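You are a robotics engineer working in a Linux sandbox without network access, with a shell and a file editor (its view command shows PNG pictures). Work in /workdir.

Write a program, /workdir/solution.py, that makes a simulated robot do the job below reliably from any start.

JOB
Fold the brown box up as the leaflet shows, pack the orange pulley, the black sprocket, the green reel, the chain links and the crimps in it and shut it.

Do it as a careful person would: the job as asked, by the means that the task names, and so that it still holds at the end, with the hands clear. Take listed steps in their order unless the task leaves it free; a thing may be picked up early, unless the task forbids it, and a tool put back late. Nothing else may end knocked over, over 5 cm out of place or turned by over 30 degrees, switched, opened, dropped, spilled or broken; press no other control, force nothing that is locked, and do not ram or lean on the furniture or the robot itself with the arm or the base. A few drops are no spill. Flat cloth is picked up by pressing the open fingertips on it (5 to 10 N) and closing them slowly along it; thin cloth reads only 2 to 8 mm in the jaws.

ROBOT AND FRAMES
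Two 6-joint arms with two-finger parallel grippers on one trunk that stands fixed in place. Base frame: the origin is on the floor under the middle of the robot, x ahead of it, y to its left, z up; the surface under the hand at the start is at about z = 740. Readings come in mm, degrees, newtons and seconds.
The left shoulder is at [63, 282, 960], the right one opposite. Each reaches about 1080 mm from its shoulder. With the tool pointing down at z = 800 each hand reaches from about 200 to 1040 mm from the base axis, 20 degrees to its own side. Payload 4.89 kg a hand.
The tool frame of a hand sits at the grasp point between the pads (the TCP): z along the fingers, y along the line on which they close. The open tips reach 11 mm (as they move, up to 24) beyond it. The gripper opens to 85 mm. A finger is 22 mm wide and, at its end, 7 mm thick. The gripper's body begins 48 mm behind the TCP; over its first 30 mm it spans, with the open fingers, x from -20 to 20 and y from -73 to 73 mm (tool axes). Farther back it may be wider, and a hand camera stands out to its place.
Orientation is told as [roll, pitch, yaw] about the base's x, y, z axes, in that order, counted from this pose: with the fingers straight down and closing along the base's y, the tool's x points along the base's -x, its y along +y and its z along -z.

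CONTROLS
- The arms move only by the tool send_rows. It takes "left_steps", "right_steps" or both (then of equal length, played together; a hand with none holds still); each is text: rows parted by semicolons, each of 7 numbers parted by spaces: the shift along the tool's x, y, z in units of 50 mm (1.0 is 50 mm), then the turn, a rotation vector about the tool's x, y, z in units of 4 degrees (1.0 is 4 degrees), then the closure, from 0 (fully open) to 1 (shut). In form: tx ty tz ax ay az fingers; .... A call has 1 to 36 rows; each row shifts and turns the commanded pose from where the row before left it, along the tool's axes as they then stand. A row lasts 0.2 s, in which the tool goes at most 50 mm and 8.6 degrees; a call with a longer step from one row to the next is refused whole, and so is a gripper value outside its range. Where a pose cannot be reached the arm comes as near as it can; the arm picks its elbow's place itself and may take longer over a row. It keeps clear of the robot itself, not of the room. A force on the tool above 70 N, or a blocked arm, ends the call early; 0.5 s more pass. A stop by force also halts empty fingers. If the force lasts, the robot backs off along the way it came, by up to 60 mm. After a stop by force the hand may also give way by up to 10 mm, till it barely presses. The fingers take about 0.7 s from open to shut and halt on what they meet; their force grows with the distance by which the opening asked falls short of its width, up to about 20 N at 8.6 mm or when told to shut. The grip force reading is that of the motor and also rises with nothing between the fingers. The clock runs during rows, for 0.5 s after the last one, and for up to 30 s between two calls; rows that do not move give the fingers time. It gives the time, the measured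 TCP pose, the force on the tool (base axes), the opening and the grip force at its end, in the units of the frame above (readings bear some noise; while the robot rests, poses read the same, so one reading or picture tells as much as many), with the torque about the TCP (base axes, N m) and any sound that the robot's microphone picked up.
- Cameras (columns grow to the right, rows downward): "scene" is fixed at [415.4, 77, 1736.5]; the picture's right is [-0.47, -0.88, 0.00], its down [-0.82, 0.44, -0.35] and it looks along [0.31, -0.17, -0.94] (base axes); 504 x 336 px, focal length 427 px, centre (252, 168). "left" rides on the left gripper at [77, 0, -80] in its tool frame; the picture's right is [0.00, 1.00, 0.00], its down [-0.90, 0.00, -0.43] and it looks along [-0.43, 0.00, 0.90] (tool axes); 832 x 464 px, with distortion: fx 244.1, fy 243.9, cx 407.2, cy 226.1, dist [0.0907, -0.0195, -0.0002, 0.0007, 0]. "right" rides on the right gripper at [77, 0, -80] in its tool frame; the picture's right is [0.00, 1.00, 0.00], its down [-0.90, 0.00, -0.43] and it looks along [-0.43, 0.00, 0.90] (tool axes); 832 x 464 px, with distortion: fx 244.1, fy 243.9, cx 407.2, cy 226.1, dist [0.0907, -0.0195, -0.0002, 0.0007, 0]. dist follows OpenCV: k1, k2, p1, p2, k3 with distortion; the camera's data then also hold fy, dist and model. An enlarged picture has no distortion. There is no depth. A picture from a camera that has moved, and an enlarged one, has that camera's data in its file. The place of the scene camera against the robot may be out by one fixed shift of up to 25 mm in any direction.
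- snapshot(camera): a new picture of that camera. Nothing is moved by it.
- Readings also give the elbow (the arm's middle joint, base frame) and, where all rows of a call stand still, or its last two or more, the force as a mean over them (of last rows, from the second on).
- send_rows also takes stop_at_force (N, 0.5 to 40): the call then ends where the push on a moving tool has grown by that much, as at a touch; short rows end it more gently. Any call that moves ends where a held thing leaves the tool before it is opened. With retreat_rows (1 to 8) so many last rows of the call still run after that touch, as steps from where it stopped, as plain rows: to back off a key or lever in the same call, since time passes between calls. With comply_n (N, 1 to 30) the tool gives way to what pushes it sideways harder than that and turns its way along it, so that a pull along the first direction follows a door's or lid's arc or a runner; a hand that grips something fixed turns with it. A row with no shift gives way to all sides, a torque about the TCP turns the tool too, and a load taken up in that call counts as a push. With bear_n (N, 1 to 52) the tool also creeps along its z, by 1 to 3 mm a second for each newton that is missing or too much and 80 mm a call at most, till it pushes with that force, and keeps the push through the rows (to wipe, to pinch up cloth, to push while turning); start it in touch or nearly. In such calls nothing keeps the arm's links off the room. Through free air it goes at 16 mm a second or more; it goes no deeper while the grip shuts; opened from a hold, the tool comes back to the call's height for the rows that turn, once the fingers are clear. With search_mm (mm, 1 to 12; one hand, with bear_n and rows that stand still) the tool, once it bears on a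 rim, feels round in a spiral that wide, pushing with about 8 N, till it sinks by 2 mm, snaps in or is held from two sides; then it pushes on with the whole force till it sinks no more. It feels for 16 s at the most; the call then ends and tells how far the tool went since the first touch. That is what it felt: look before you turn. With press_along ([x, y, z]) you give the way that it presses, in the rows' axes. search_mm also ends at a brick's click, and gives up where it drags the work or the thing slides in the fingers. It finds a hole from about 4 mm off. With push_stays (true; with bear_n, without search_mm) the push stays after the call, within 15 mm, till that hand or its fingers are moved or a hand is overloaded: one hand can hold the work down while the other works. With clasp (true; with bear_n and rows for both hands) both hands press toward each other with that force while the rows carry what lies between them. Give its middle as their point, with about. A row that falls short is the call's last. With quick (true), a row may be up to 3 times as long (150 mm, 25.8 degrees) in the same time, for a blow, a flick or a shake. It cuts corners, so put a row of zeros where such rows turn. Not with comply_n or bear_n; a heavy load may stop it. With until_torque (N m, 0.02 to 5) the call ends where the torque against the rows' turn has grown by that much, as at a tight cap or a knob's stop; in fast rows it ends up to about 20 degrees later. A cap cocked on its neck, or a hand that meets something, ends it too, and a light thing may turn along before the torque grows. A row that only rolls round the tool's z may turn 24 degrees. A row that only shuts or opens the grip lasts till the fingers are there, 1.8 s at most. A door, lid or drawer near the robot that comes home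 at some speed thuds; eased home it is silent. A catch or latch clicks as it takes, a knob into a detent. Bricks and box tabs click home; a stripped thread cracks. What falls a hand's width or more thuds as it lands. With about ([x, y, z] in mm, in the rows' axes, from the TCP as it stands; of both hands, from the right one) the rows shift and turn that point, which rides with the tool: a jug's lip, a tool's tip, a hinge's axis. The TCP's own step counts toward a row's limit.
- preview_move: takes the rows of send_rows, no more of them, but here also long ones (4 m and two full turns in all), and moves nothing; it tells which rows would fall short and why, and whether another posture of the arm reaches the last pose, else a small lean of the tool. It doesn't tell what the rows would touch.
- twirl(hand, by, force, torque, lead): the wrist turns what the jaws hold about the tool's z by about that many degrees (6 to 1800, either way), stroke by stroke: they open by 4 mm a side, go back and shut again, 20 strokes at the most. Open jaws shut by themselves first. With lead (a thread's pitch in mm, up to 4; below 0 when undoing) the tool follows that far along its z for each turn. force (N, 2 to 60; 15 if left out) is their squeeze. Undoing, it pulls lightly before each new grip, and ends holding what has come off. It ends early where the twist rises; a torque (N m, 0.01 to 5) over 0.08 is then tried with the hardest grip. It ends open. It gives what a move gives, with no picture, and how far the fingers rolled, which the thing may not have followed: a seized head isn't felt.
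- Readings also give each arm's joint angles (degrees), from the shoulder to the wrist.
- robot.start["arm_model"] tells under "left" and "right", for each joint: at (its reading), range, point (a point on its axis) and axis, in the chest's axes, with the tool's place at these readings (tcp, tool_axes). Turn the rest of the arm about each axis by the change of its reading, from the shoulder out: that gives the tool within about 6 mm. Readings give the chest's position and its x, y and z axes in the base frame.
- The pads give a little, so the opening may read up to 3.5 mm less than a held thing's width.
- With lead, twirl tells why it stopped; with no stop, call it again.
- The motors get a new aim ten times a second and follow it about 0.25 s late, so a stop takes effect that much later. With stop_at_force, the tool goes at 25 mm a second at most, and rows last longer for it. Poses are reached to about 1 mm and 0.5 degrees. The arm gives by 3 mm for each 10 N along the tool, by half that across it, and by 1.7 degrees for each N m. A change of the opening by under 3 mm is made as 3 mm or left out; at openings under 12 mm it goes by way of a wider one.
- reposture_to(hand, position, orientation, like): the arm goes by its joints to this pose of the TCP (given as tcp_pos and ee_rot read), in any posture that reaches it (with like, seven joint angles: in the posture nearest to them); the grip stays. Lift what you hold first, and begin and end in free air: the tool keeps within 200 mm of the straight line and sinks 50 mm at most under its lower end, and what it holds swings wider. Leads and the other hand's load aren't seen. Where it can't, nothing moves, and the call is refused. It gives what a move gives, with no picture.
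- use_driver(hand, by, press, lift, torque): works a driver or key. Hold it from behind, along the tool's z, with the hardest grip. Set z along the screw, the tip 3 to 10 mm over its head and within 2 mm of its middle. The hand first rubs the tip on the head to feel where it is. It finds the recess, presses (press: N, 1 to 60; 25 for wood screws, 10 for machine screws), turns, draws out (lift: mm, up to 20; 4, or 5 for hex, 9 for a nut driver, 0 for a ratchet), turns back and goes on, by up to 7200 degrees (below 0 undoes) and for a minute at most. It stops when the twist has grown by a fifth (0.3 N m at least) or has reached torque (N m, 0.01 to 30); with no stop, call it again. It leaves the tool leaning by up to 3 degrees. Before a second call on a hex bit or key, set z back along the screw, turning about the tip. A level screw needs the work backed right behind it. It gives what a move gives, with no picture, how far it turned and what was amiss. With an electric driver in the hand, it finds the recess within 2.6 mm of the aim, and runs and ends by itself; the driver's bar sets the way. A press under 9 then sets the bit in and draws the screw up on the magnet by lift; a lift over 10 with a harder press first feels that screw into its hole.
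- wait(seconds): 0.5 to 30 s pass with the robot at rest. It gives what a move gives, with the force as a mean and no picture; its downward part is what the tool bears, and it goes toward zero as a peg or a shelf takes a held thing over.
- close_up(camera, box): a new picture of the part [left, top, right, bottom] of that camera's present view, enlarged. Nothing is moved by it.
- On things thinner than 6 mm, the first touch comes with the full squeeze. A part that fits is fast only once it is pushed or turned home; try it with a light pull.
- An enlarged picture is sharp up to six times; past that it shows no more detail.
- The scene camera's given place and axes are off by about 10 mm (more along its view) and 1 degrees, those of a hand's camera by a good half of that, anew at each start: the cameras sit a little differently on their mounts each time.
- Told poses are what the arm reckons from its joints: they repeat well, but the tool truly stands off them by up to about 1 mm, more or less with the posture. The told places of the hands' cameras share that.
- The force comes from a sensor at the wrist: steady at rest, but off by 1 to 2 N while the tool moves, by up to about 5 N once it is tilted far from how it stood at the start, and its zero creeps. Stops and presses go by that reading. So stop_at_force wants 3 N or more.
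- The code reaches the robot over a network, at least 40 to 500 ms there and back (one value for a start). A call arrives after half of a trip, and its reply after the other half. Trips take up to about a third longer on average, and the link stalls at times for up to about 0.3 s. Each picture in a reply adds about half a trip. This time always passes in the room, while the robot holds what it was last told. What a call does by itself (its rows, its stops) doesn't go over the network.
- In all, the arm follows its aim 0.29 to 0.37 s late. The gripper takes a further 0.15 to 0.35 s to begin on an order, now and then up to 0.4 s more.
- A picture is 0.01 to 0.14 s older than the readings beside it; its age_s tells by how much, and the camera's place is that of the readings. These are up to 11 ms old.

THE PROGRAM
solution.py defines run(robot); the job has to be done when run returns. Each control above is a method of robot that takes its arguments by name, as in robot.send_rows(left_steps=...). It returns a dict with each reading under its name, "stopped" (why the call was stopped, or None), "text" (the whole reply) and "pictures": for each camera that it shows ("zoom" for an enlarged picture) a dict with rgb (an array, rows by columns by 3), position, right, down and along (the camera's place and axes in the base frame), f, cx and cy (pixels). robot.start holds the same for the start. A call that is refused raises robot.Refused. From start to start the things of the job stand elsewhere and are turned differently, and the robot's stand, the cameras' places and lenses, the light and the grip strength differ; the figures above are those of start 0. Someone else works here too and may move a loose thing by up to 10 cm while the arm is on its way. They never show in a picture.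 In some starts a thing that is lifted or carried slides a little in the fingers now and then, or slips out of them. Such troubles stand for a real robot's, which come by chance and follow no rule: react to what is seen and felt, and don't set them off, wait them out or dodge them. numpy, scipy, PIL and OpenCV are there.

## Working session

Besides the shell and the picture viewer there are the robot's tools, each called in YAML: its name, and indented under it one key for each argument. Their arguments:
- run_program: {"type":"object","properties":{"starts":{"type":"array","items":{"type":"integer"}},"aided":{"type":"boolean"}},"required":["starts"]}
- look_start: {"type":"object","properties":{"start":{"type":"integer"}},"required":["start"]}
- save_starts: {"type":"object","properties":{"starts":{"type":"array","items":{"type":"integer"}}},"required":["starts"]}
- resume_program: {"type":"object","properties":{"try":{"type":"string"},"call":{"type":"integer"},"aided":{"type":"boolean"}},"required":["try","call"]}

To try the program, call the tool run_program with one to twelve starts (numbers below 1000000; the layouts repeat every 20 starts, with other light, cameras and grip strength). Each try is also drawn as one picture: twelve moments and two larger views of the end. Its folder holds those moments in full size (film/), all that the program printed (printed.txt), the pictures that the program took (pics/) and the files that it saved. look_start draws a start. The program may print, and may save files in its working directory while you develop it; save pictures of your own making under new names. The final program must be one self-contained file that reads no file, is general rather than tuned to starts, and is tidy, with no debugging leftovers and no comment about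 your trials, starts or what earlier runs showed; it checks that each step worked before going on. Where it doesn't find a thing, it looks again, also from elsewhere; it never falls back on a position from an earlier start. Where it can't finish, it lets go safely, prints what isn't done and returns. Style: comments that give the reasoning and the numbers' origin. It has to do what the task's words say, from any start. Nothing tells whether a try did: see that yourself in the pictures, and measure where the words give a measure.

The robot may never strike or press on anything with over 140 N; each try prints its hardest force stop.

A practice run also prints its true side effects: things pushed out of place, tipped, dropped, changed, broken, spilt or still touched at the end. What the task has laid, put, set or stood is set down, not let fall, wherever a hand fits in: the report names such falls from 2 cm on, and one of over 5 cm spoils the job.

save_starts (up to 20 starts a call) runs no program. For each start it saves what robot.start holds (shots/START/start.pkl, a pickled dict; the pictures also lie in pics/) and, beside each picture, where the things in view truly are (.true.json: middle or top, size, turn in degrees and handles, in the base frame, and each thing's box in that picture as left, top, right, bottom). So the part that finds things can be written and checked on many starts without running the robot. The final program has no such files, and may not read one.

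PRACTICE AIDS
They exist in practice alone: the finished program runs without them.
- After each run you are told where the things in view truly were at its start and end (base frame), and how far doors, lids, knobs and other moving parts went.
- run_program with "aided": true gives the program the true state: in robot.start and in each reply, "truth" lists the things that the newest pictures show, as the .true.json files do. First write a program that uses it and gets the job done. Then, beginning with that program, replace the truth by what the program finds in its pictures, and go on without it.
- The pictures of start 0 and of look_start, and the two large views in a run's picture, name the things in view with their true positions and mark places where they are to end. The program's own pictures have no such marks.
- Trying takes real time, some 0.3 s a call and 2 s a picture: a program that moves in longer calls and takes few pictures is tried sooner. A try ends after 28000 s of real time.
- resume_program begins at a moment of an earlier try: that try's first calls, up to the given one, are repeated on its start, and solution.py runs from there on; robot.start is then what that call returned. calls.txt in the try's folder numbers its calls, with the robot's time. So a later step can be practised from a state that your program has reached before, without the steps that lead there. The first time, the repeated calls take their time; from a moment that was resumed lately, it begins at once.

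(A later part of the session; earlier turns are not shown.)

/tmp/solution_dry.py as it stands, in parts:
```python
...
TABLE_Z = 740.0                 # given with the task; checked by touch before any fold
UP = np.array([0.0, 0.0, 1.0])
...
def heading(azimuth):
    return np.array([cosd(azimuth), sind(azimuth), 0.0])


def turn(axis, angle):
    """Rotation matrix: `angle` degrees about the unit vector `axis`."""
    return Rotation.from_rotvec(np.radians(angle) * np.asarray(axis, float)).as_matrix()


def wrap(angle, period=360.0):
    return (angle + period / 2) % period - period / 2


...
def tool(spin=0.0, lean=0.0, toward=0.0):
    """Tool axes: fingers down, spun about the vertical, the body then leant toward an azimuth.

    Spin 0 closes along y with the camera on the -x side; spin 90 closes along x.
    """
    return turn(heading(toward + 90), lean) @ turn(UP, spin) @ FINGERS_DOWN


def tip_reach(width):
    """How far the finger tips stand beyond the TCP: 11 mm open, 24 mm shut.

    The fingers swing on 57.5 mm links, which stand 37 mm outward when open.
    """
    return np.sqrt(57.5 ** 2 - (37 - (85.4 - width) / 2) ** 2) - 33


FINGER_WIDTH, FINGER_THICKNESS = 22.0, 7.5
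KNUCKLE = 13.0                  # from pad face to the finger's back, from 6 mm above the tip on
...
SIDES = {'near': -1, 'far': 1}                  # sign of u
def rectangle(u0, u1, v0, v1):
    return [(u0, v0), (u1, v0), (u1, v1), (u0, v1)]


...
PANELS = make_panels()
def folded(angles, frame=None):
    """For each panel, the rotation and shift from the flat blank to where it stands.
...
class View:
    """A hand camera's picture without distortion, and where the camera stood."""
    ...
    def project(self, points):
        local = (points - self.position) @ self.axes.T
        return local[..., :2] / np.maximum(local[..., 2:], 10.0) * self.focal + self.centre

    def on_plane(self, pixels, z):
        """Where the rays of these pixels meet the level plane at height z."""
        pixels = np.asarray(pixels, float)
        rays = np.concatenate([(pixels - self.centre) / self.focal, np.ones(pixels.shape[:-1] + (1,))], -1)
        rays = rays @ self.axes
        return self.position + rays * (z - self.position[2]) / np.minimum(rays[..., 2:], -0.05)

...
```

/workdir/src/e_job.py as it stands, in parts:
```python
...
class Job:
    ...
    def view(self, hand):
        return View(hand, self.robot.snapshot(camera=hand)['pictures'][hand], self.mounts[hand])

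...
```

View /workdir/pics/m.png

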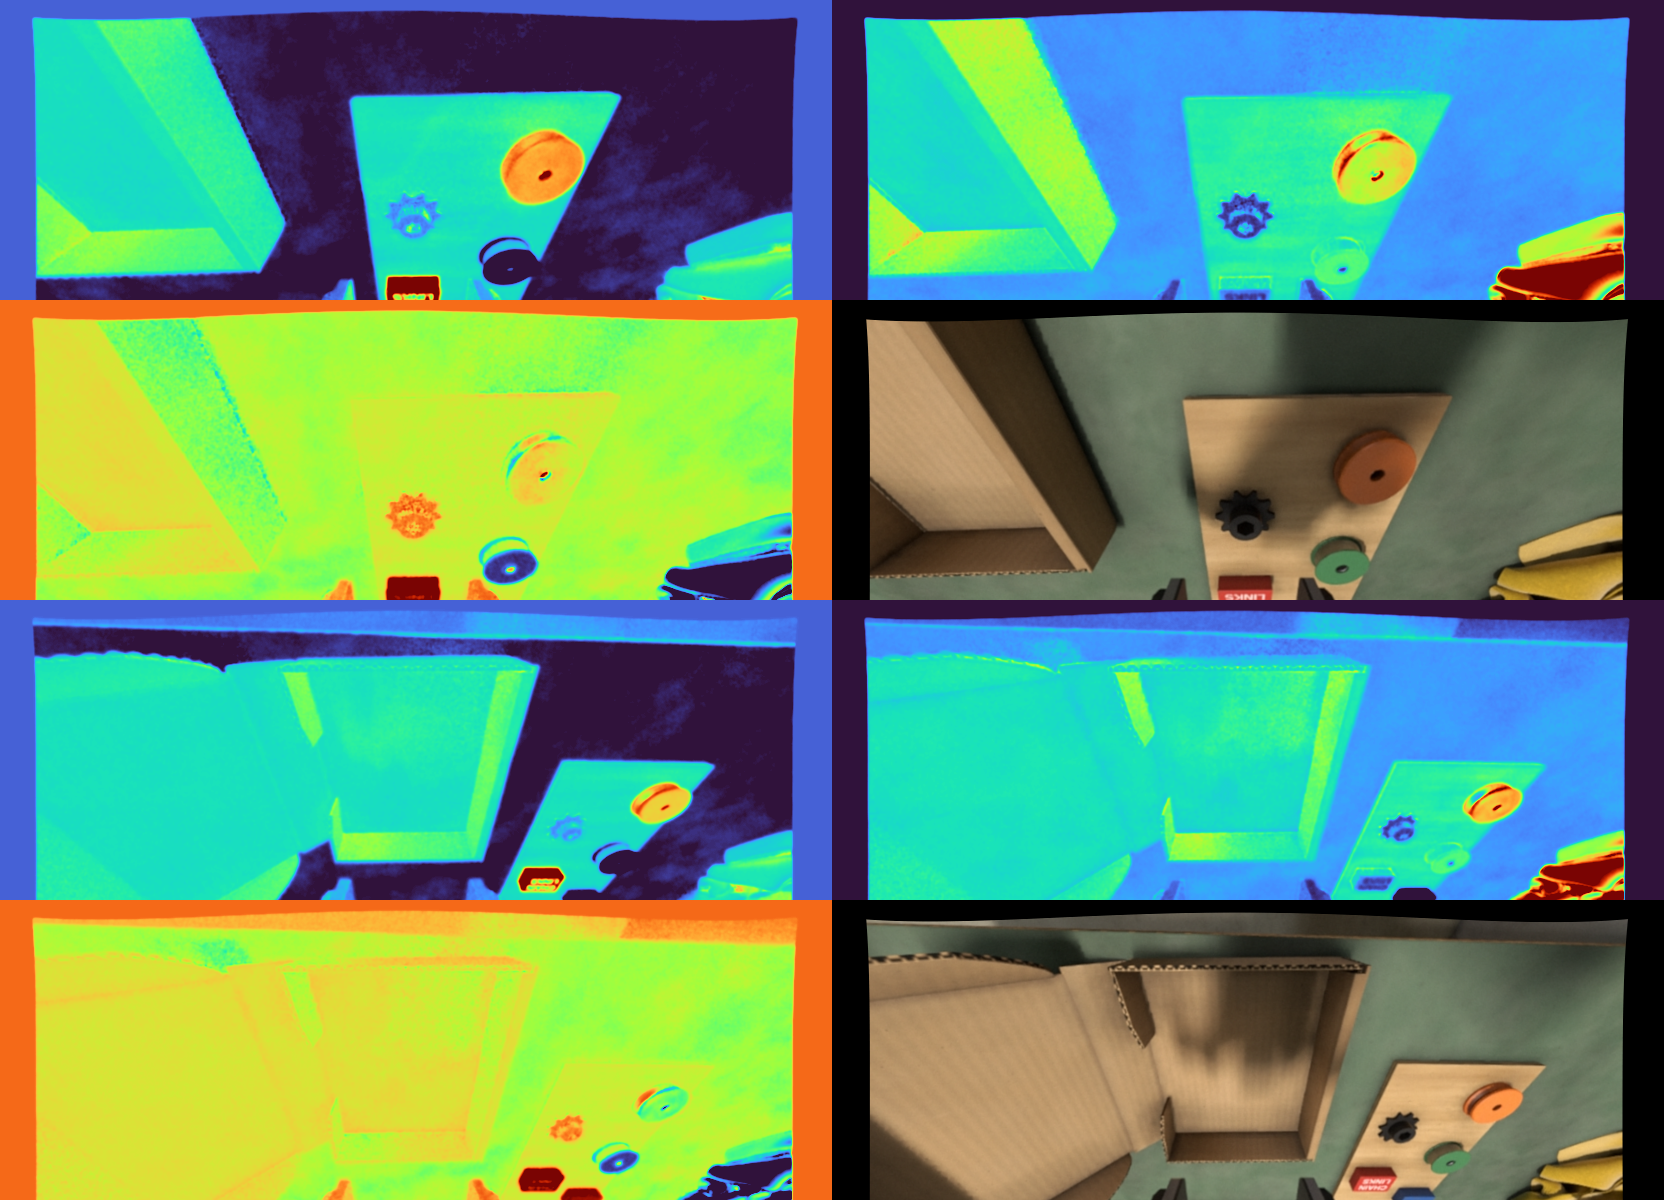

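```bash
cd /workdir; cat > src/c_x_parts.py <<'E'


# ---------------------------------------------------------------- the parts
# Sizes are in mm, measured with the hand cameras.

def ring(radius, *heights):
    return [(*radius * heading(a)[:2], z) for z in heights for a in range(0, 360, 15)]


def block(length, width, height):
    corners = np.array(rectangle(-length / 2, length / 2, -width / 2, width / 2))
    return [(*point, z) for z in (0, height) for a, b in zip(corners, np.roll(corners, -1, axis=0))
            for point in np.linspace(a, b, 8, endpoint=False)]


class Shape:
    """One way for a part to lie: points on its rims, and the azimuths along which jaws can hold it.

    The finger tips hold it at height `grip`. Of the points, those in `sure` always show its colour.
    """

    def __init__(self, points, ways, grip=5.0, sure=None):
        self.points, self.sure = np.array(points), np.array(sure or points)
        self.ways, self.grip = ways, grip

    def width(self, way):
        return np.ptp(self.points[self.points[:, 2] > self.grip] @ heading(way))

    def tipped(self):
        """The same on its edge, as it may land after a slip."""
        points = self.points @ turn([1, 0, 0], 90)
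        return Shape(points - [0, np.ptp(points[:, 1]) / 2, points[:, 2].min()], [90], 12.0)


class Part:
    """A thing to pack.

    `colour` gives a picture of how much each pixel is like it. How strong colours come out differs
    from camera to camera, so several `levels` are tried. `slot` is its place (u, v) in the box.
    """

    def __init__(self, colour, levels, shape, slot):
        self.colour, self.levels, self.slot = colour, levels, slot
        self.shapes = [shape, shape.tipped()]


ANY_WAY, BY_SIDES = range(0, 180, 15), (0, 90)
PARTS = {
    'orange pulley': Part(lambda view: view.red * (abs(view.warm - view.red - 0.5) < 0.32), (0.45, 0.52, 0.59, 0.66),
                          Shape(ring(22, 0, 16), ANY_WAY), (-50, -30)),
    'black sprocket': Part(lambda view: (0.5 - view.warm) * (view.red > 0.08) * (abs(view.light - 80) < 74), (0.2, 0.3, 0.38),
                           Shape(ring(21.5, 0, 3) + ring(11.7, 17), ANY_WAY, 8.0), (0, -30)),
    'green reel': Part(lambda view: -view.red * (view.warm > view.red - 0.05), (0.1, 0.15, 0.2),
                       Shape(ring(22, 0, 18), ANY_WAY, sure=ring(22, 16, 18)), (50, -30)),
    'chain links': Part(lambda view: view.red * (view.warm < view.red + 0.14), (0.4, 0.55, 0.7),
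                        Shape(block(50, 34, 18), BY_SIDES), (-36, 27)),
    'crimps': Part(lambda view: -view.warm * (view.warm < view.red - 0.2), (0.2, 0.35, 0.5),
                   Shape(block(46, 30, 18), BY_SIDES), (36, 27)),
}
FINGER_ROW = 264                # below this row, a hand's camera sees its own fingers


class Sighting:
    """A part where it lies: its shape, the middle of its foot (base frame) and its yaw."""

    def __init__(self, shape, foot, yaw):
        self.shape, self.foot, self.yaw = shape, np.array(foot, float), yaw

    def placed(self, points=None):
        return (self.shape.points if points is None else points) @ turn(UP, self.yaw).T + self.foot


def fit_part(view, hull, shape, foot, yaw):
    """Lays a shape into a blob's convex hull; gives what is left amiss (mm) and the sighting.

    They are compared by how far each reaches in 24 directions of the picture.
    """
    directions = np.array([heading(a)[:2] for a in range(0, 360, 15)]).T
    seen = (hull @ directions).max(axis=0)
    scale = (foot - view.position) @ view.axes[2] / view.focal[0]

    def sighting(values):
        return Sighting(shape, (*values[:2], foot[2]), values[2] * (shape.ways is not ANY_WAY))

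    def residuals(values):
        least, most = ((view.project(sighting(values).placed(points)) @ directions).max(axis=0)
                       for points in (shape.sure, shape.points))
        return (np.clip(seen, least, most) - seen) * scale

    result = least_squares(residuals, [*foot[:2], yaw], loss='soft_l1', x_scale=[1, 1, 3], max_nfev=15)
    return np.sqrt(np.mean(result.fun ** 2)), sighting(result.x)


def find_part(view, part, ground):
    """The best sighting of a part in a view, or None. `ground` tells the height under a point."""
    colour, fits = part.colour(view)[:FINGER_ROW], []
    for level in part.levels:
        mask = cv2.morphologyEx((colour > level).astype(np.uint8), cv2.MORPH_OPEN, np.ones((2, 2)), anchor=(0, 0))
        mask = np.roll(mask, (1, 1), (0, 1))
        for contour in cv2.findContours(mask, cv2.RETR_EXTERNAL, cv2.CHAIN_APPROX_SIMPLE)[0]:
            hull = cv2.convexHull(contour)
            if cv2.contourArea(contour) < max(100, 0.6 * cv2.contourArea(hull)):
                continue
            hull = hull[:, 0].astype(float)
            rim = view.on_plane(hull, TABLE_Z + 15)
            foot = (rim.min(axis=0) + rim.max(axis=0)) / 2
            if not 25 < np.ptp(rim, axis=0).max() < 110:
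                continue
            foot[2] = ground(foot)
            for shape in part.shapes:
                for yaw in (0,) if shape.ways is ANY_WAY else (0, 60, 120):
                    error, sighting = fit_part(view, hull, shape, foot, yaw)
                    fits.append((error + 0.7 * (shape is not part.shapes[0]), sighting))    # tipping is rare
    error, sighting = min(fits, key=lambda fit: fit[0], default=(np.inf, None))
    return sighting if error < 2.2 else None
E
cat > dev/t4.py <<'E'
exec(open('/workdir/dev/vt.py').read())
import json
_fp=fit_part; best={}
def fit_part(*a):
    r=_fp(*a); best[id(r[1])]=r[0]; return r
def test(tag,v,truth,ground):
    T={t['name']:t for t in truth}; out=[]
    for n,p in PARTS.items():
        s=find_part(v,p,ground); t=T.get(n)
        px=v.project(np.array(t['centre'])) if t else None
        vis=t and 40<px[0]<790 and 30<px[1]<FINGER_ROW-20
        if s is None: out.append('%-24s'%('MISS' if vis else '-')); continue
        d=s.foot[:2]-t['centre'][:2] if t else np.array([999,999])
        out.append('%5.1f %5.1f %3.0f %.1f%s    '%(*d,wrap(s.yaw-t['yaw'],180) if t and s.shape.ways is not ANY_WAY else 0,best[id(s)],' ' if s.shape is p.shapes[0] else 'T'))
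    print('%-10s'%tag,*out)
if __name__=='__main__':
  t0=time.time()
  L=pickle.load(open('runs/050_start2/log.pkl','rb'))
  for l in L: test(l['n'],View('left',l['pic'],l['mounts']['left']),l['truth'],lambda p:750)
  print(time.time()-t0)
  for d in sorted(glob.glob('shots/*')):
    S=pickle.load(open(d+'/start.pkl','rb'))
    for c in('right',):
        test(d[6:]+c[0],View(c,S['pictures'][c],np.zeros(6)),json.load(open(f'{d}/pics/000_{c}.true.json'))['things'],lambda p:750)
E
python3 dev/t4.py
```

```text
231          0.3   0.4   0 0.2        0.7  -0.3   0 1.6       -1.2  -0.8   0 1.6      MISS                     MISS                    
233          0.3   0.2   0 0.4        0.4  -0.3   0 1.1       -1.4  -0.8   0 1.5        3.6  -0.3   2 1.9      -                       
235         -1.2   0.2   0 0.3      -                        -                        -                        -                       
237         -1.0  -0.9   0 0.4        0.8   0.3   0 1.3      -                        -                        -                       
239         -0.5   0.1   0 0.4        0.0  -0.4   0 0.8       -1.4  -0.2   0 1.5      -                        -                       
241        -                         -0.2   0.1   0 0.5       -1.1  -1.7   0 0.7        0.6   0.4  -0 1.6      -                       
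243        -                        -                        MISS                     MISS                       1.3   0.3  -0 2.1     
245          0.2  -0.9   0 0.7      MISS                     -                        -                        -                       
247          0.0  -0.6   0 0.9      -                        -                        -                        -                       
249        -                        -                        -                        -                        -                       
2.2011022567749023
0r         -                        MISS                       7.1 -11.9   0 2.2      MISS                     -                       
1r         MISS                     -                        -                        -                        -                       
10r         -2.9   6.7   0 1.1      MISS                      -0.6  10.7   0 1.5      -                        -                       
11r         -2.1   4.5   0 0.7      MISS                      -0.2   5.0   0 1.5      -                        -                       
12r         -2.5   4.7   0 0.7      MISS                     -                        -                        -                       
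13r        -                        MISS                     MISS                     MISS                     MISS                    
14r         12.8 -11.6   0 1.5      MISS                     -                        -                        -                       
15r         -3.9  -4.5   0 1.2      MISS                      -4.5  -2.3   0 2.1      MISS                     -                       
16r         -2.2   4.5   0 0.7      MISS                      -0.9   5.7   0 1.2      MISS                     -                       
17r        MISS                     MISS                       4.2  -9.3   0 1.9      -                        -                       
18r        -10.8  -8.5   0 1.8      MISS                     -                        -                        -                       
19r         -5.3  -3.0   0 1.0      MISS                      -5.1  -1.3   0 1.6      MISS                     -                       
2r         -                        -                        -                        -                        -                       
3r          -2.5 -13.1   0 1.7      MISS                      -2.9 -11.7   0 1.8      -                        -                       
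4r         MISS                     MISS                     -                        -                        -                       
5r           4.7   6.3   0 0.6      MISS                       6.3   8.5   0 1.1      MISS                     -                       
6r          -0.3  12.7   0 0.8      MISS                       2.6  14.4   0 1.0      -                        -                       
7r           2.9   2.1   0 1.6      MISS                       3.4   5.7   0 1.6      MISS                     -                       
8r           8.3 -16.1   0 1.9      MISS                       6.5 -15.3   0 2.1      MISS                     -                       
9r           7.2  -6.7   0 1.1      MISS                       7.1  -6.0   0 2.0      -                        -                       
```

```bash
cd /workdir; cat > dev/t5.py <<'E'
__name__='x'; exec(open('/workdir/dev/t4.py').read())
def tile(v,n,t,s=5,half=40):
    p=PARTS[n]; c=np.array(t['centre'],float); px=v.project(c); p0=np.clip(np.round(px).astype(int)-half,0,[832-2*half,464-2*half])
    im=cv2.resize(np.clip(v.rgb,0,255).astype(np.uint8)[p0[1]:p0[1]+2*half,p0[0]:p0[0]+2*half,::-1],None,fx=s,fy=s,interpolation=cv2.INTER_CUBIC).copy()
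    col=p.colour(v)
    for lv,k in zip(p.levels,((255,0,0),(0,255,0),(0,255,255),(255,0,255))):
        m=(col>lv).astype(np.uint8)
        for ct in cv2.findContours(m,cv2.RETR_EXTERNAL,cv2.CHAIN_APPROX_NONE)[0]: cv2.polylines(im,[((ct[:,0]-p0+0.5)*s).astype(np.int32)],True,k,1)
    S=Sighting(p.shapes[0],(c[0],c[1],t['foot_top_z'][0]),t['yaw'])
    cv2.polylines(im,[cv2.convexHull(((v.project(S.placed())-p0+0.5)*s).astype(np.int32))],True,(255,255,255),1)
    return im
if __name__=='x' and len(sys.argv)>1:
    L=pickle.load(open(glob.glob('runs/%s*/log.pkl'%sys.argv[1])[0],'rb')); ims=[]
    for a in sys.argv[2:]:
        k,j=a.split(':'); l=[l for l in L if l['n']==int(k)][0]; n=list(PARTS)[int(j)]
        ims.append(tile(View('left',l['pic'],l['mounts']['left']),n,[t for t in l['truth'] if t['name']==n][0]))
    ims+=[ims[0]*0]*(-len(ims)%4)
    cv2.imwrite('pics/m.png',np.vstack([np.hstack(ims[i:i+4]) for i in range(0,len(ims),4)]))
E
python3 dev/t5.py 050 231:1 231:2 231:3 231:4 233:3 237:1 239:2 241:3 243:2 243:3 243:4 245:1
```

```text
(no output)
```

View /workdir/pics/m.png

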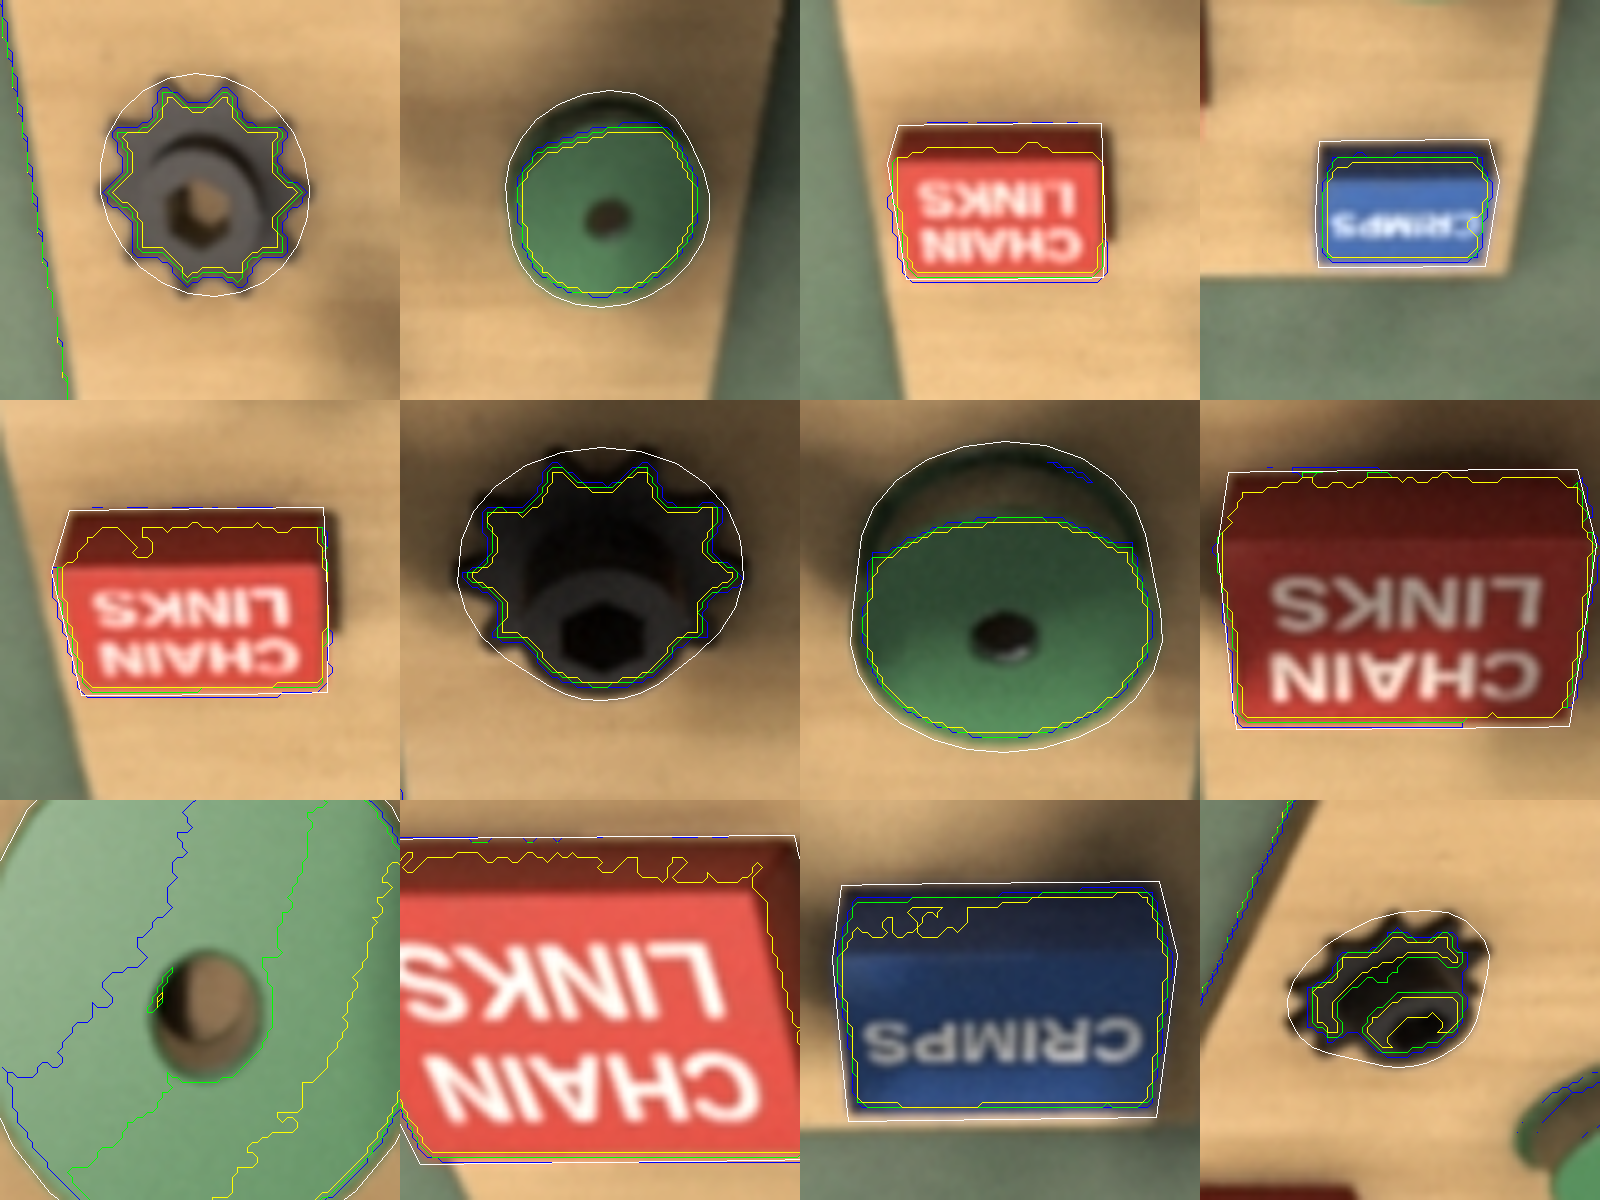

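```bash
cd /workdir; python3 - <<'E'
p='src/c_x_parts.py'; s=open(p).read()
s=s.replace('''    They are compared by how far each reaches in 24 directions of the picture.
''','''    They are compared by how far each reaches in 24 directions of the picture. Blur takes
    about two pixels off a blob all round, which is fitted too.
''')
s=s.replace('''        return (np.clip(seen, least, most) - seen) * scale

    result = least_squares(residuals, [*foot[:2], yaw], loss='soft_l1', x_scale=[1, 1, 3], max_nfev=15)
''','''        whole = seen + values[3]
        return np.append((np.clip(whole, least, most) - whole) * scale, values[3] - 2)

    result = least_squares(residuals, [*foot[:2], yaw, 2], loss='soft_l1', x_scale=[1, 1, 3, 1], max_nfev=15)
''')
s=s.replace("(0.1, 0.15, 0.2),","(-0.08, 0.02, 0.1, 0.18),").replace("sure=ring(22, 16, 18)","sure=ring(22, 18)")
s=s.replace('''        mask = cv2.morphologyEx((colour > level).astype(np.uint8), cv2.MORPH_OPEN, np.ones((2, 2)), anchor=(0, 0))
        mask = np.roll(mask, (1, 1), (0, 1))
''','''        mask = cv2.medianBlur((colour > level).astype(np.uint8), 3)
''')
s=s.replace("lambda view: -view.red * (view.warm > view.red - 0.05), (-0.08, 0.02, 0.1, 0.18)","lambda view: (0.2 - view.red) * (view.warm > view.red - 0.1), (0.12, 0.22, 0.3, 0.38)")
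open(p,'w').write(s)
E
python3 dev/t4.py
```

```text
231          0.1   0.7   0 0.4        0.2  -0.2   0 0.5       -0.5  -0.4   0 0.2        2.6  -0.2   2 1.3        1.7   0.4  -3 0.9     
233          0.3   0.2   0 0.5       -0.0   0.0   0 0.4       -0.9  -0.6   0 0.1        1.8   0.0   3 1.1      -                       
235         -1.3   0.1   0 0.3       -1.1   0.1   0 1.6      -                        -                        -                       
237         -0.9  -0.7   0 0.4        0.2   0.3   0 0.5      -                        -                        -                       
239         -0.5   0.1   0 0.5       -0.2  -0.2   0 0.4       -0.7   0.1   0 0.1      -                        -                       
241        -                         -0.2   0.1   0 0.4       -0.1  -0.3   0 0.3        0.3   0.3   1 0.9      -                       
243        -                        -                         -0.1   0.1   0 0.1        1.3  -1.2  -3 1.0       -0.1   0.5   1 0.6     
245         -0.2  -1.4   0 0.4        1.3   0.7   0 0.7      -166.1 -10.7   0 1.1      -                        -                       
247         -0.5  -1.3   0 0.4      -                        -                        -                        -                       
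249        -                        -                        -                        -                        -                       
3.1688876152038574
0r         -                          7.4  -9.3   0 1.0        6.9 -11.0   0 0.5        7.3  -8.5   5 1.4        5.4  -9.0   2 1.1     
1r         MISS                      -2.6  -9.4   0 1.4      -119.7 264.8   0 1.2      -                        -                       
10r         -3.0   6.7   0 0.7       -1.2   8.8   0 0.6       -0.1  12.1   0 0.3      -                        -                       
11r         -2.2   4.3   0 0.5       -1.4   4.4   0 0.7        0.3   6.4   0 0.4      -                        -                       
12r         -2.4   4.5   0 0.6       -1.1   5.7   0 0.7      -167.8   4.0   0 1.5      -                        -                       
13r        -                          5.2  11.9   0 0.8      132.5 -708.2   0 1.7        8.6  13.0   5 1.2        9.6  13.9  -1 1.2     
14r         12.9 -11.7   0 0.7       12.5  -8.7   0 0.6       -7.5 -169.6   0 2.0      -                        -                       
15r         -3.7  -4.8   0 0.5       -3.6  -1.2   0 0.7       -4.2  -0.9   0 0.5       -4.1   1.1   5 1.1       -5.1   1.2   3 1.2     
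16r         -2.1   3.8   0 0.4       -1.0   5.1   0 0.7       -0.6   6.9   0 0.3        1.7   7.3   4 0.8        1.4   8.3   1 0.8     
17r        MISS                       5.3  -6.2   0 0.8        4.4  -7.5   0 0.3        3.8  -5.9   2 0.9      -                       
18r        -11.0  -8.5   0 0.7      -10.1  -3.9   0 0.7      -12.9  -3.0   0 1.6      -                        -                       
19r         -5.3  -3.1   0 0.6       -5.2  -0.5   0 0.7       -4.5   1.1   0 0.3       -4.0   0.6   4 1.0       -7.7  -0.1   0 2.1     
2r         -                        -                        -180.2 -29.1   0 2.0      -                        -                       
3r          -2.7 -13.1   0 0.7       -2.8  -9.0   0 0.8       -2.7 -10.8   0 0.3       -2.8  -9.6   2 0.9      -                       
4r          -0.5  -8.3   0 0.9        0.3  -3.3   0 0.7       -1.0  -4.3   0 0.4      -                        -                       
5r           4.8   6.2   0 0.4        6.1   7.2   0 0.8        6.5   9.1   0 0.3        7.8   8.5   3 1.0      -                       
6r          -0.5  12.4   0 0.6        2.2  12.0   0 0.6        3.1  15.7   0 0.4        5.4  12.8   2 0.8      -                       
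7r           2.8   2.3   0 0.7        2.9   4.6   0 0.8        3.9   6.8   0 0.4        4.5   6.9   5 1.2      -                       
8r           8.2 -16.2   0 0.5        6.7 -10.7   0 0.7        6.6 -13.7   0 0.4        5.5 -11.2   3 1.1      -                       
9r           7.2  -6.7   0 0.6        7.2  -4.4   0 0.7        7.0  -5.2   0 0.6      -                        -                       
```

```bash
cd /workdir; python3 - <<'E'
p='src/c_x_parts.py'; s=open(p).read()
a=s.index('class Part:'); b=s.index('FINGER_ROW =')
s=s[:a]+'''class Part:
    """A thing to pack, and its slot (u, v) in the box.

    `colour` tells for each pixel of a view how much it is like the part. Colours come out
    stronger or weaker with camera and light, so the outline is tried at several `levels`;
    a fair share of what lies within must reach `core`.
    """

    def __init__(self, shape, slot, colour, levels, core):
        self.shapes, self.slot = [shape, shape.tipped()], slot
        self.colour, self.levels, self.core = colour, levels, core


# As a View's red and warm, the parts read: pulley 0.7 and 1.1, sprocket 0.17 and 0.05,
# reel -0.3 and -0.15, chain links 0.9 and 0.85, crimps -0.3 and -0.9.
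ANY_WAY, BY_SIDES = range(0, 180, 15), (0, 90)
PARTS = {
    'orange pulley': Part(Shape(ring(22, 0, 16), ANY_WAY), (-50, -30),
                          lambda view: view.red * (abs(view.warm - view.red - 0.5) < 0.32),
                          (0.45, 0.52, 0.59, 0.66), 0.55),
    'black sprocket': Part(Shape(ring(21.5, 0, 3) + ring(11.7, 17), ANY_WAY, grip=8.0), (0, -30),
                           lambda view: (0.5 - view.warm) * (view.red > 0.08) * (view.light > 6) * (view.light < 150),
                           (0.2, 0.3, 0.38), 0.33),
    'green reel': Part(Shape(ring(22, 0, 18), ANY_WAY, sure=ring(22, 18)), (50, -30),
                       lambda view: (0.2 - view.red) * (view.warm > view.red - 0.1),
                       (0.12, 0.22, 0.3, 0.38), 0.36),
    'chain links': Part(Shape(block(50, 34, 18), BY_SIDES), (-36, 27),
                        lambda view: view.red * (view.warm < view.red + 0.14), (0.4, 0.55, 0.7), 0.65),
    'crimps': Part(Shape(block(46, 30, 18), BY_SIDES), (36, 27),
                   lambda view: -view.warm * (view.warm < view.red - 0.2), (0.2, 0.35, 0.5), 0.45),
}
'''+s[b:]
s=s.replace('''            if not 25 < np.ptp(rim, axis=0).max() < 110:
                continue
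''','''            inside = cv2.drawContours(np.zeros_like(mask), [contour], 0, 1, cv2.FILLED) > 0
            if not 25 < np.ptp(rim, axis=0).max() < 110 or np.percentile(colour[inside], 85) < part.core:
                continue
''')
s+='''

# ---------------------------------------------------------------- room for the hand

def room_for_hand(tips, axes, width, obstacles):
    """For each place of the finger tips, how near the hand comes to any of these points.

    The hand's half sizes, along and across the closing line, are tabled by height over the tips:
    fingers, knuckles, linkage and body. The camera is a ball beside it.
    """
    x, y, z = np.moveaxis((obstacles - tips[:, None]) @ axes, -1, 0)
    finger = width / 2
    along = np.interp(-z, (5, 6, 38, 46, 100), (finger + FINGER_THICKNESS, finger + KNUCKLE, finger + KNUCKLE, finger + 31, 73))
    across = np.interp(-z, (36, 40, 95, 110), (FINGER_WIDTH / 2, 20, 20, 54))
    hand = np.linalg.norm(np.maximum([abs(x) - across, abs(y) - along, z], 0), axis=0)
    camera = np.linalg.norm([x - 81, y, z + 92 + tip_reach(width)], axis=0) - 34
    return np.minimum(hand, camera).min(axis=1)
'''
open(p,'w').write(s)
E
python3 dev/t4.py | awk 'NR<12 || /-1[0-9][0-9]\./' 
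cat > dev/t6.py <<'E'
exec(open('/workdir/dev/vt.py').read())
sys.path.insert(0,'dev'); import kin
from scipy.spatial import cKDTree
ang={'front wall':89.5,'ridge':85,'inner wall':94,'back wall':43,'lid':4,'flap':85,'near wing':65,'far wing':87}
for n in SIDES: ang.update({n+' side':89,n+' front ear':90,n+' back ear':93})
pl=folded(ang); walls=np.vstack([P.edge@pl[n][0].T+pl[n][1] for n,P in PANELS.items() if n!='base']); walls=walls[walls[:,2]>10]
print(len(walls))
# reach at the box for layout 2
arm=kin.ARM['left']; q0=np.array(kin.S0['left_joint angles'])[kin.J]
def reach(p,R,w=44):
    q=q0
    for f in np.linspace(0.1,1,10):
        a=arm.fk(q0); Rm=a[1]@Rotation.from_rotvec(Rotation.from_matrix(a[1].T@R).as_rotvec()*f).as_matrix()
        q,e=arm.ik(a[0]*(1-f)+f*(p-R[:,2]*22),Rm,q)
    return q[2] if e<0.5 else -1
for spin in range(-105,61,15):
    print(spin,[int(reach(np.array([731+u,-95+v,740+z]),tool(spin,15,spin+180))) for u,v in((-50,-35),(0,-35),(50,-35),(50,30)) for z in(8,80)],[int(reach(np.array([x,y,740+z]),tool(spin,15,spin+180))) for x,y in((895,90),(940,170)) for z in(15,80)])
E
python3 dev/t6.py
```

```text
231          0.1   0.7   0 0.4        0.2  -0.2   0 0.5       -0.5  -0.4   0 0.2        2.6  -0.2   2 1.3        1.7   0.4  -3 0.9     
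233          0.3   0.2   0 0.5       -0.0   0.0   0 0.4       -0.9  -0.6   0 0.1        1.8   0.0   3 1.1      -                       
235         -1.3   0.1   0 0.3       -1.1   0.1   0 1.6      -                        -                        -                       
237         -0.9  -0.7   0 0.4        0.2   0.3   0 0.5      -                        -                        -                       
239         -0.5   0.1   0 0.5       -0.2  -0.2   0 0.4       -0.7   0.1   0 0.1      -                        -                       
241        -                         -0.2   0.1   0 0.4       -0.1  -0.3   0 0.3        0.3   0.3   1 0.9      -                       
243        -                        -                         -0.1   0.1   0 0.1        1.3  -1.2  -3 1.0       -0.1   0.5   1 0.6     
245         -0.2  -1.4   0 0.4        1.3   0.7   0 0.7       -1.4   3.2   0 1.9      -                        -                       
247         -0.5  -1.3   0 0.4      -                        -                        -                        -                       
249        -                        -                        -                        -                        -                       
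2.4513418674468994
709
-105 [64, 62, 52, 50, 37, 34, 50, 47] [32, 28, 16, 6]
-90 [68, 66, 57, 55, 43, 41, 55, 53] [40, 37, 29, 25]
-75 [71, 69, 61, 59, 48, 46, 59, 57] [46, 44, 37, 35]
-60 [73, 71, 63, 61, 51, 49, 62, 60] [51, 49, 43, 41]
-45 [73, 72, 64, 62, 52, 51, 63, 62] [54, 52, 47, 45]
-30 [73, 72, 64, 62, 52, 51, 64, 62] [55, 54, 49, 47]
-15 [72, 70, 62, 61, 51, 49, 62, 61] [55, 54, 50, 48]
0 [69, 68, 60, 58, 48, 46, 60, 59] [54, 52, 49, 47]
15 [66, 64, 56, 54, 43, 41, 57, 55] [51, 49, 46, 45]
30 [61, 60, 51, 49, 37, 34, 52, 50] [47, 45, 42, 40]
45 [56, 54, 45, 42, 28, 24, 47, 44] [41, 38, 36, 34]
60 [51, 48, 38, 34, 15, 3, 40, 37] [33, 30, 28, 24]
```

```bash
cd /workdir; cat > dev/t6.py <<'E'
exec(open('/workdir/dev/vt.py').read())
from scipy.spatial import cKDTree
ang={'front wall':89.5,'ridge':85,'inner wall':94,'back wall':43,'lid':4,'flap':85,'near wing':65,'far wing':87}
for n in SIDES: ang.update({n+' side':89,n+' front ear':90,n+' back ear':93})
pl=folded(ang); walls=np.vstack([P.edge@pl[n][0].T+pl[n][1] for n,P in PANELS.items() if n!='base']); walls=walls[(walls[:,2]>10)&(walls[:,1]>-130)]
def score(X,ways,verbose=False):
    obs=[]; out=[]
    for (n,p),(u,v,spin),way in zip(PARTS.items(),X,ways):
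        sh=p.shapes[0]; pts=Sighting(sh,(u,v,3),spin+90-way).placed()
        ax=tool(spin,15,spin+180); tip=np.array([[u,v,3+sh.grip]]); w=sh.width(way)+8
        r1=room_for_hand(tip,ax,w,walls)[0]-1.5
        r2=room_for_hand(tip,ax,w,np.vstack(obs))[0] if obs else 99
        gap=cKDTree(np.vstack(obs)[:,:2]).query(pts[:,:2])[0].min() if obs else 99
        m=min(75.5-abs(pts[:,0]).max(),64.5+pts[:,1].min(),61.5-pts[:,1].max())
        out.append((r1,r2,gap,m*1.5)); obs.append(pts)
    if verbose: print(np.c_[X,ways,out].round(1))
    o=np.array(out); return -np.log(np.exp(-o).sum())
rng=np.random.default_rng(int(sys.argv[1]))
for trial in range(3):
    ways=[90,90,90,*rng.choice([0,90],2)]; 
    base=np.array([(-50,-33),(0,-33),(50,-33),(-33,27),(33,27)])
    if rng.random()<.5: base=base*[1,-1]
    base=np.r_[base[rng.permutation(3)],base[3:][rng.permutation(2)]]
    X=np.c_[base,rng.choice([0,-90],5)].astype(float); s=score(X,ways)
    for it in range(5000):
        Y=X.copy(); k=rng.integers(5); Y[k]+=rng.normal(size=3)*[1,1,0]*rng.choice([1,3]); 
        if rng.random()<.2: Y[k,2]=rng.choice([0,-90]) if k>2 else np.clip(Y[k,2]+rng.choice([-15,15,-90,90]),-90,30)
        t=score(Y,ways)
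        if t>s-0.3*rng.random()*(1-it/4000): X,s=Y,t
    print('S',round(s,2)); score(X,ways,True)
E
for i in 1 2 3 4; do python3 dev/t6.py $i > /tmp/o$i & done; wait; cat /tmp/o[1-4]; nproc
```

```text
S -0.12
[[ 48.2  10.3  30.   90.   19.9  99.   99.    8. ]
 [-25.9 -30.2  30.   90.    7.3  52.   40.9  19.2]
 [ 14.  -28.3  15.   90.   10.3   6.4   2.7  21.3]
 [ 39.4  -6.1   0.    0.   14.9   0.    2.9  28.7]
 [-48.2  15.    0.   90.    7.7   4.9   8.7   6.4]]
S 4.23
[[  3.7 -33.6   0.   90.   11.5  99.   99.   13.3]
 [ 39.5  36.   30.   90.   12.2  31.   34.9   5.9]
 [-45.4 -10.4   0.   90.    9.   18.   11.   12.1]
 [ 53.1 -26.7   0.    0.    5.4   5.5  10.4   8.1]
 [-23.4  35.2 -90.    0.    6.4   7.1   8.7  16.9]]
S -0.14
[[  2.1 -38.3   0.   90.   10.   99.   99.    6.2]
 [ 46.9 -13.9  15.   90.   25.9  13.6   7.6  10.6]
 [-25.6   2.8 -90.   90.    5.   10.3   6.5  41.9]
 [ 11.5 -43.2 -90.    0.    9.9   0.    2.1   6.4]
 [ 22.1  34.8 -90.   90.    7.    6.8   6.5   5.5]]
S -0.13
[[-23.6  35.  -90.   90.    6.8  99.   99.    6.7]
 [ 40.6 -39.8 -75.   90.   12.7  52.4  55.3   4.8]
 [ 31.9   7.4 -75.   90.    8.1   5.5   5.4  32.4]
 [-25.4 -30.3 -90.   90.   10.2  10.5  18.4  13.9]
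 [ 25.9  24.9 -90.    0.    3.9   0.    2.3  32.4]]
S -0.15
[[ -4.9  -7.3  30.   90.   11.7  99.   99.   52.8]
 [-47.4 -28.    0.   90.    7.   10.9   4.9   9.9]
 [ 46.6 -22.9 -45.   90.   12.   10.7   9.9  10.4]
 [ 10.9  36.2 -90.    0.    5.7  12.6   5.4  12.5]
 [-34.2  -1.6   0.    0.   16.    0.    1.9  39.5]]
S -0.06
[[-13.   26.1 -90.   90.   15.4  99.   99.   20.1]
 [ 43.   31.4  30.   90.   17.4  15.1  13.2  12.9]
 [-13.5  28.9 -90.   90.   12.7   0.    2.8  15.9]
 [ 10.5 -41.8   0.   90.   12.7  13.1  29.    8.5]
 [-47.1 -18.3   0.   90.    7.9   6.5   9.6   8.1]]
S -0.08
[[ -4.3   6.1   0.   90.   10.1  99.   99.   50.1]
 [ -2.1   8.4  30.   90.   17.1   0.    2.6  47.4]
 [ 43.5  28.8  30.   90.    5.9  15.8   7.   15. ]
 [ 44.4 -33.8   0.   90.    6.3   6.6  11.    9.1]
 [-48.4  -8.5   0.    0.    7.8  13.2   7.5  18.2]]
S -0.09
[[ -9.4 -15.6 -75.   90.   10.5  99.   99.   40.4]
 [ 47.4 -19.9   0.   90.   24.3  20.6  14.    9.9]
 [-46.6  -8.9   0.   90.    9.6   6.4   3.2  10.4]
 [  2.6  35.4 -90.    0.    6.5  14.7  12.   13.7]
 [  2.6  10.3 -90.   90.   24.4   0.    3.   42.3]]
S -0.82
[[ -9.9  -6.6 -90.   90.   13.8  99.   99.   53.8]
 [ 45.5 -31.6 -45.   90.   16.6  20.6  17.7  12.8]
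 [-10.3 -21.2 -90.   90.   10.3   0.    2.8  32. ]
 [-23.6  32.  -90.   90.    9.8   7.9   2.7   6.8]
 [ 25.4   2.8 -90.    0.    4.3   0.    2.1  40.7]]
S 0.6
[[ -8.2  23.2 -90.   90.   18.2  99.   99.   24.4]
 [ 47.4 -40.4   0.   90.    5.   32.1  41.2   3.9]
 [-25.4 -25.2  30.   90.    6.1   8.3   8.2  25.9]
 [ 33.6  18.4   0.   90.    2.6   5.3   2.4  25.3]
 [ 30.8 -18.4 -90.   90.    6.5   2.    1.5  34.6]]
S -0.04
[[ 33.6  17.9 -75.   90.    6.4  99.   99.   29.9]
 [-48.8 -15.7   0.   90.    8.2  50.9  45.8   7.9]
 [ 43.  -35.4 -60.   90.    8.8  14.   10.7  10.7]
 [ 28.  -35.2 -90.   90.    7.6   0.    3.5   6.4]
 [ -8.1  -1.9   0.    0.   17.1   8.    4.7  59.4]]
S 5.17
[[ 48.5 -28.2 -45.   90.    9.8  99.   99.    7.5]
 [-49.  -21.1   0.   90.    8.   65.1  54.5   7.5]
 [ -0.5 -24.6  30.   90.    9.4   7.7   6.1  26.8]
 [ 28.   29.7 -90.   90.    7.6  23.    9.9  10.3]
 [-29.2  32.1 -90.   90.    8.1   8.2   9.4   9.7]]
2
```

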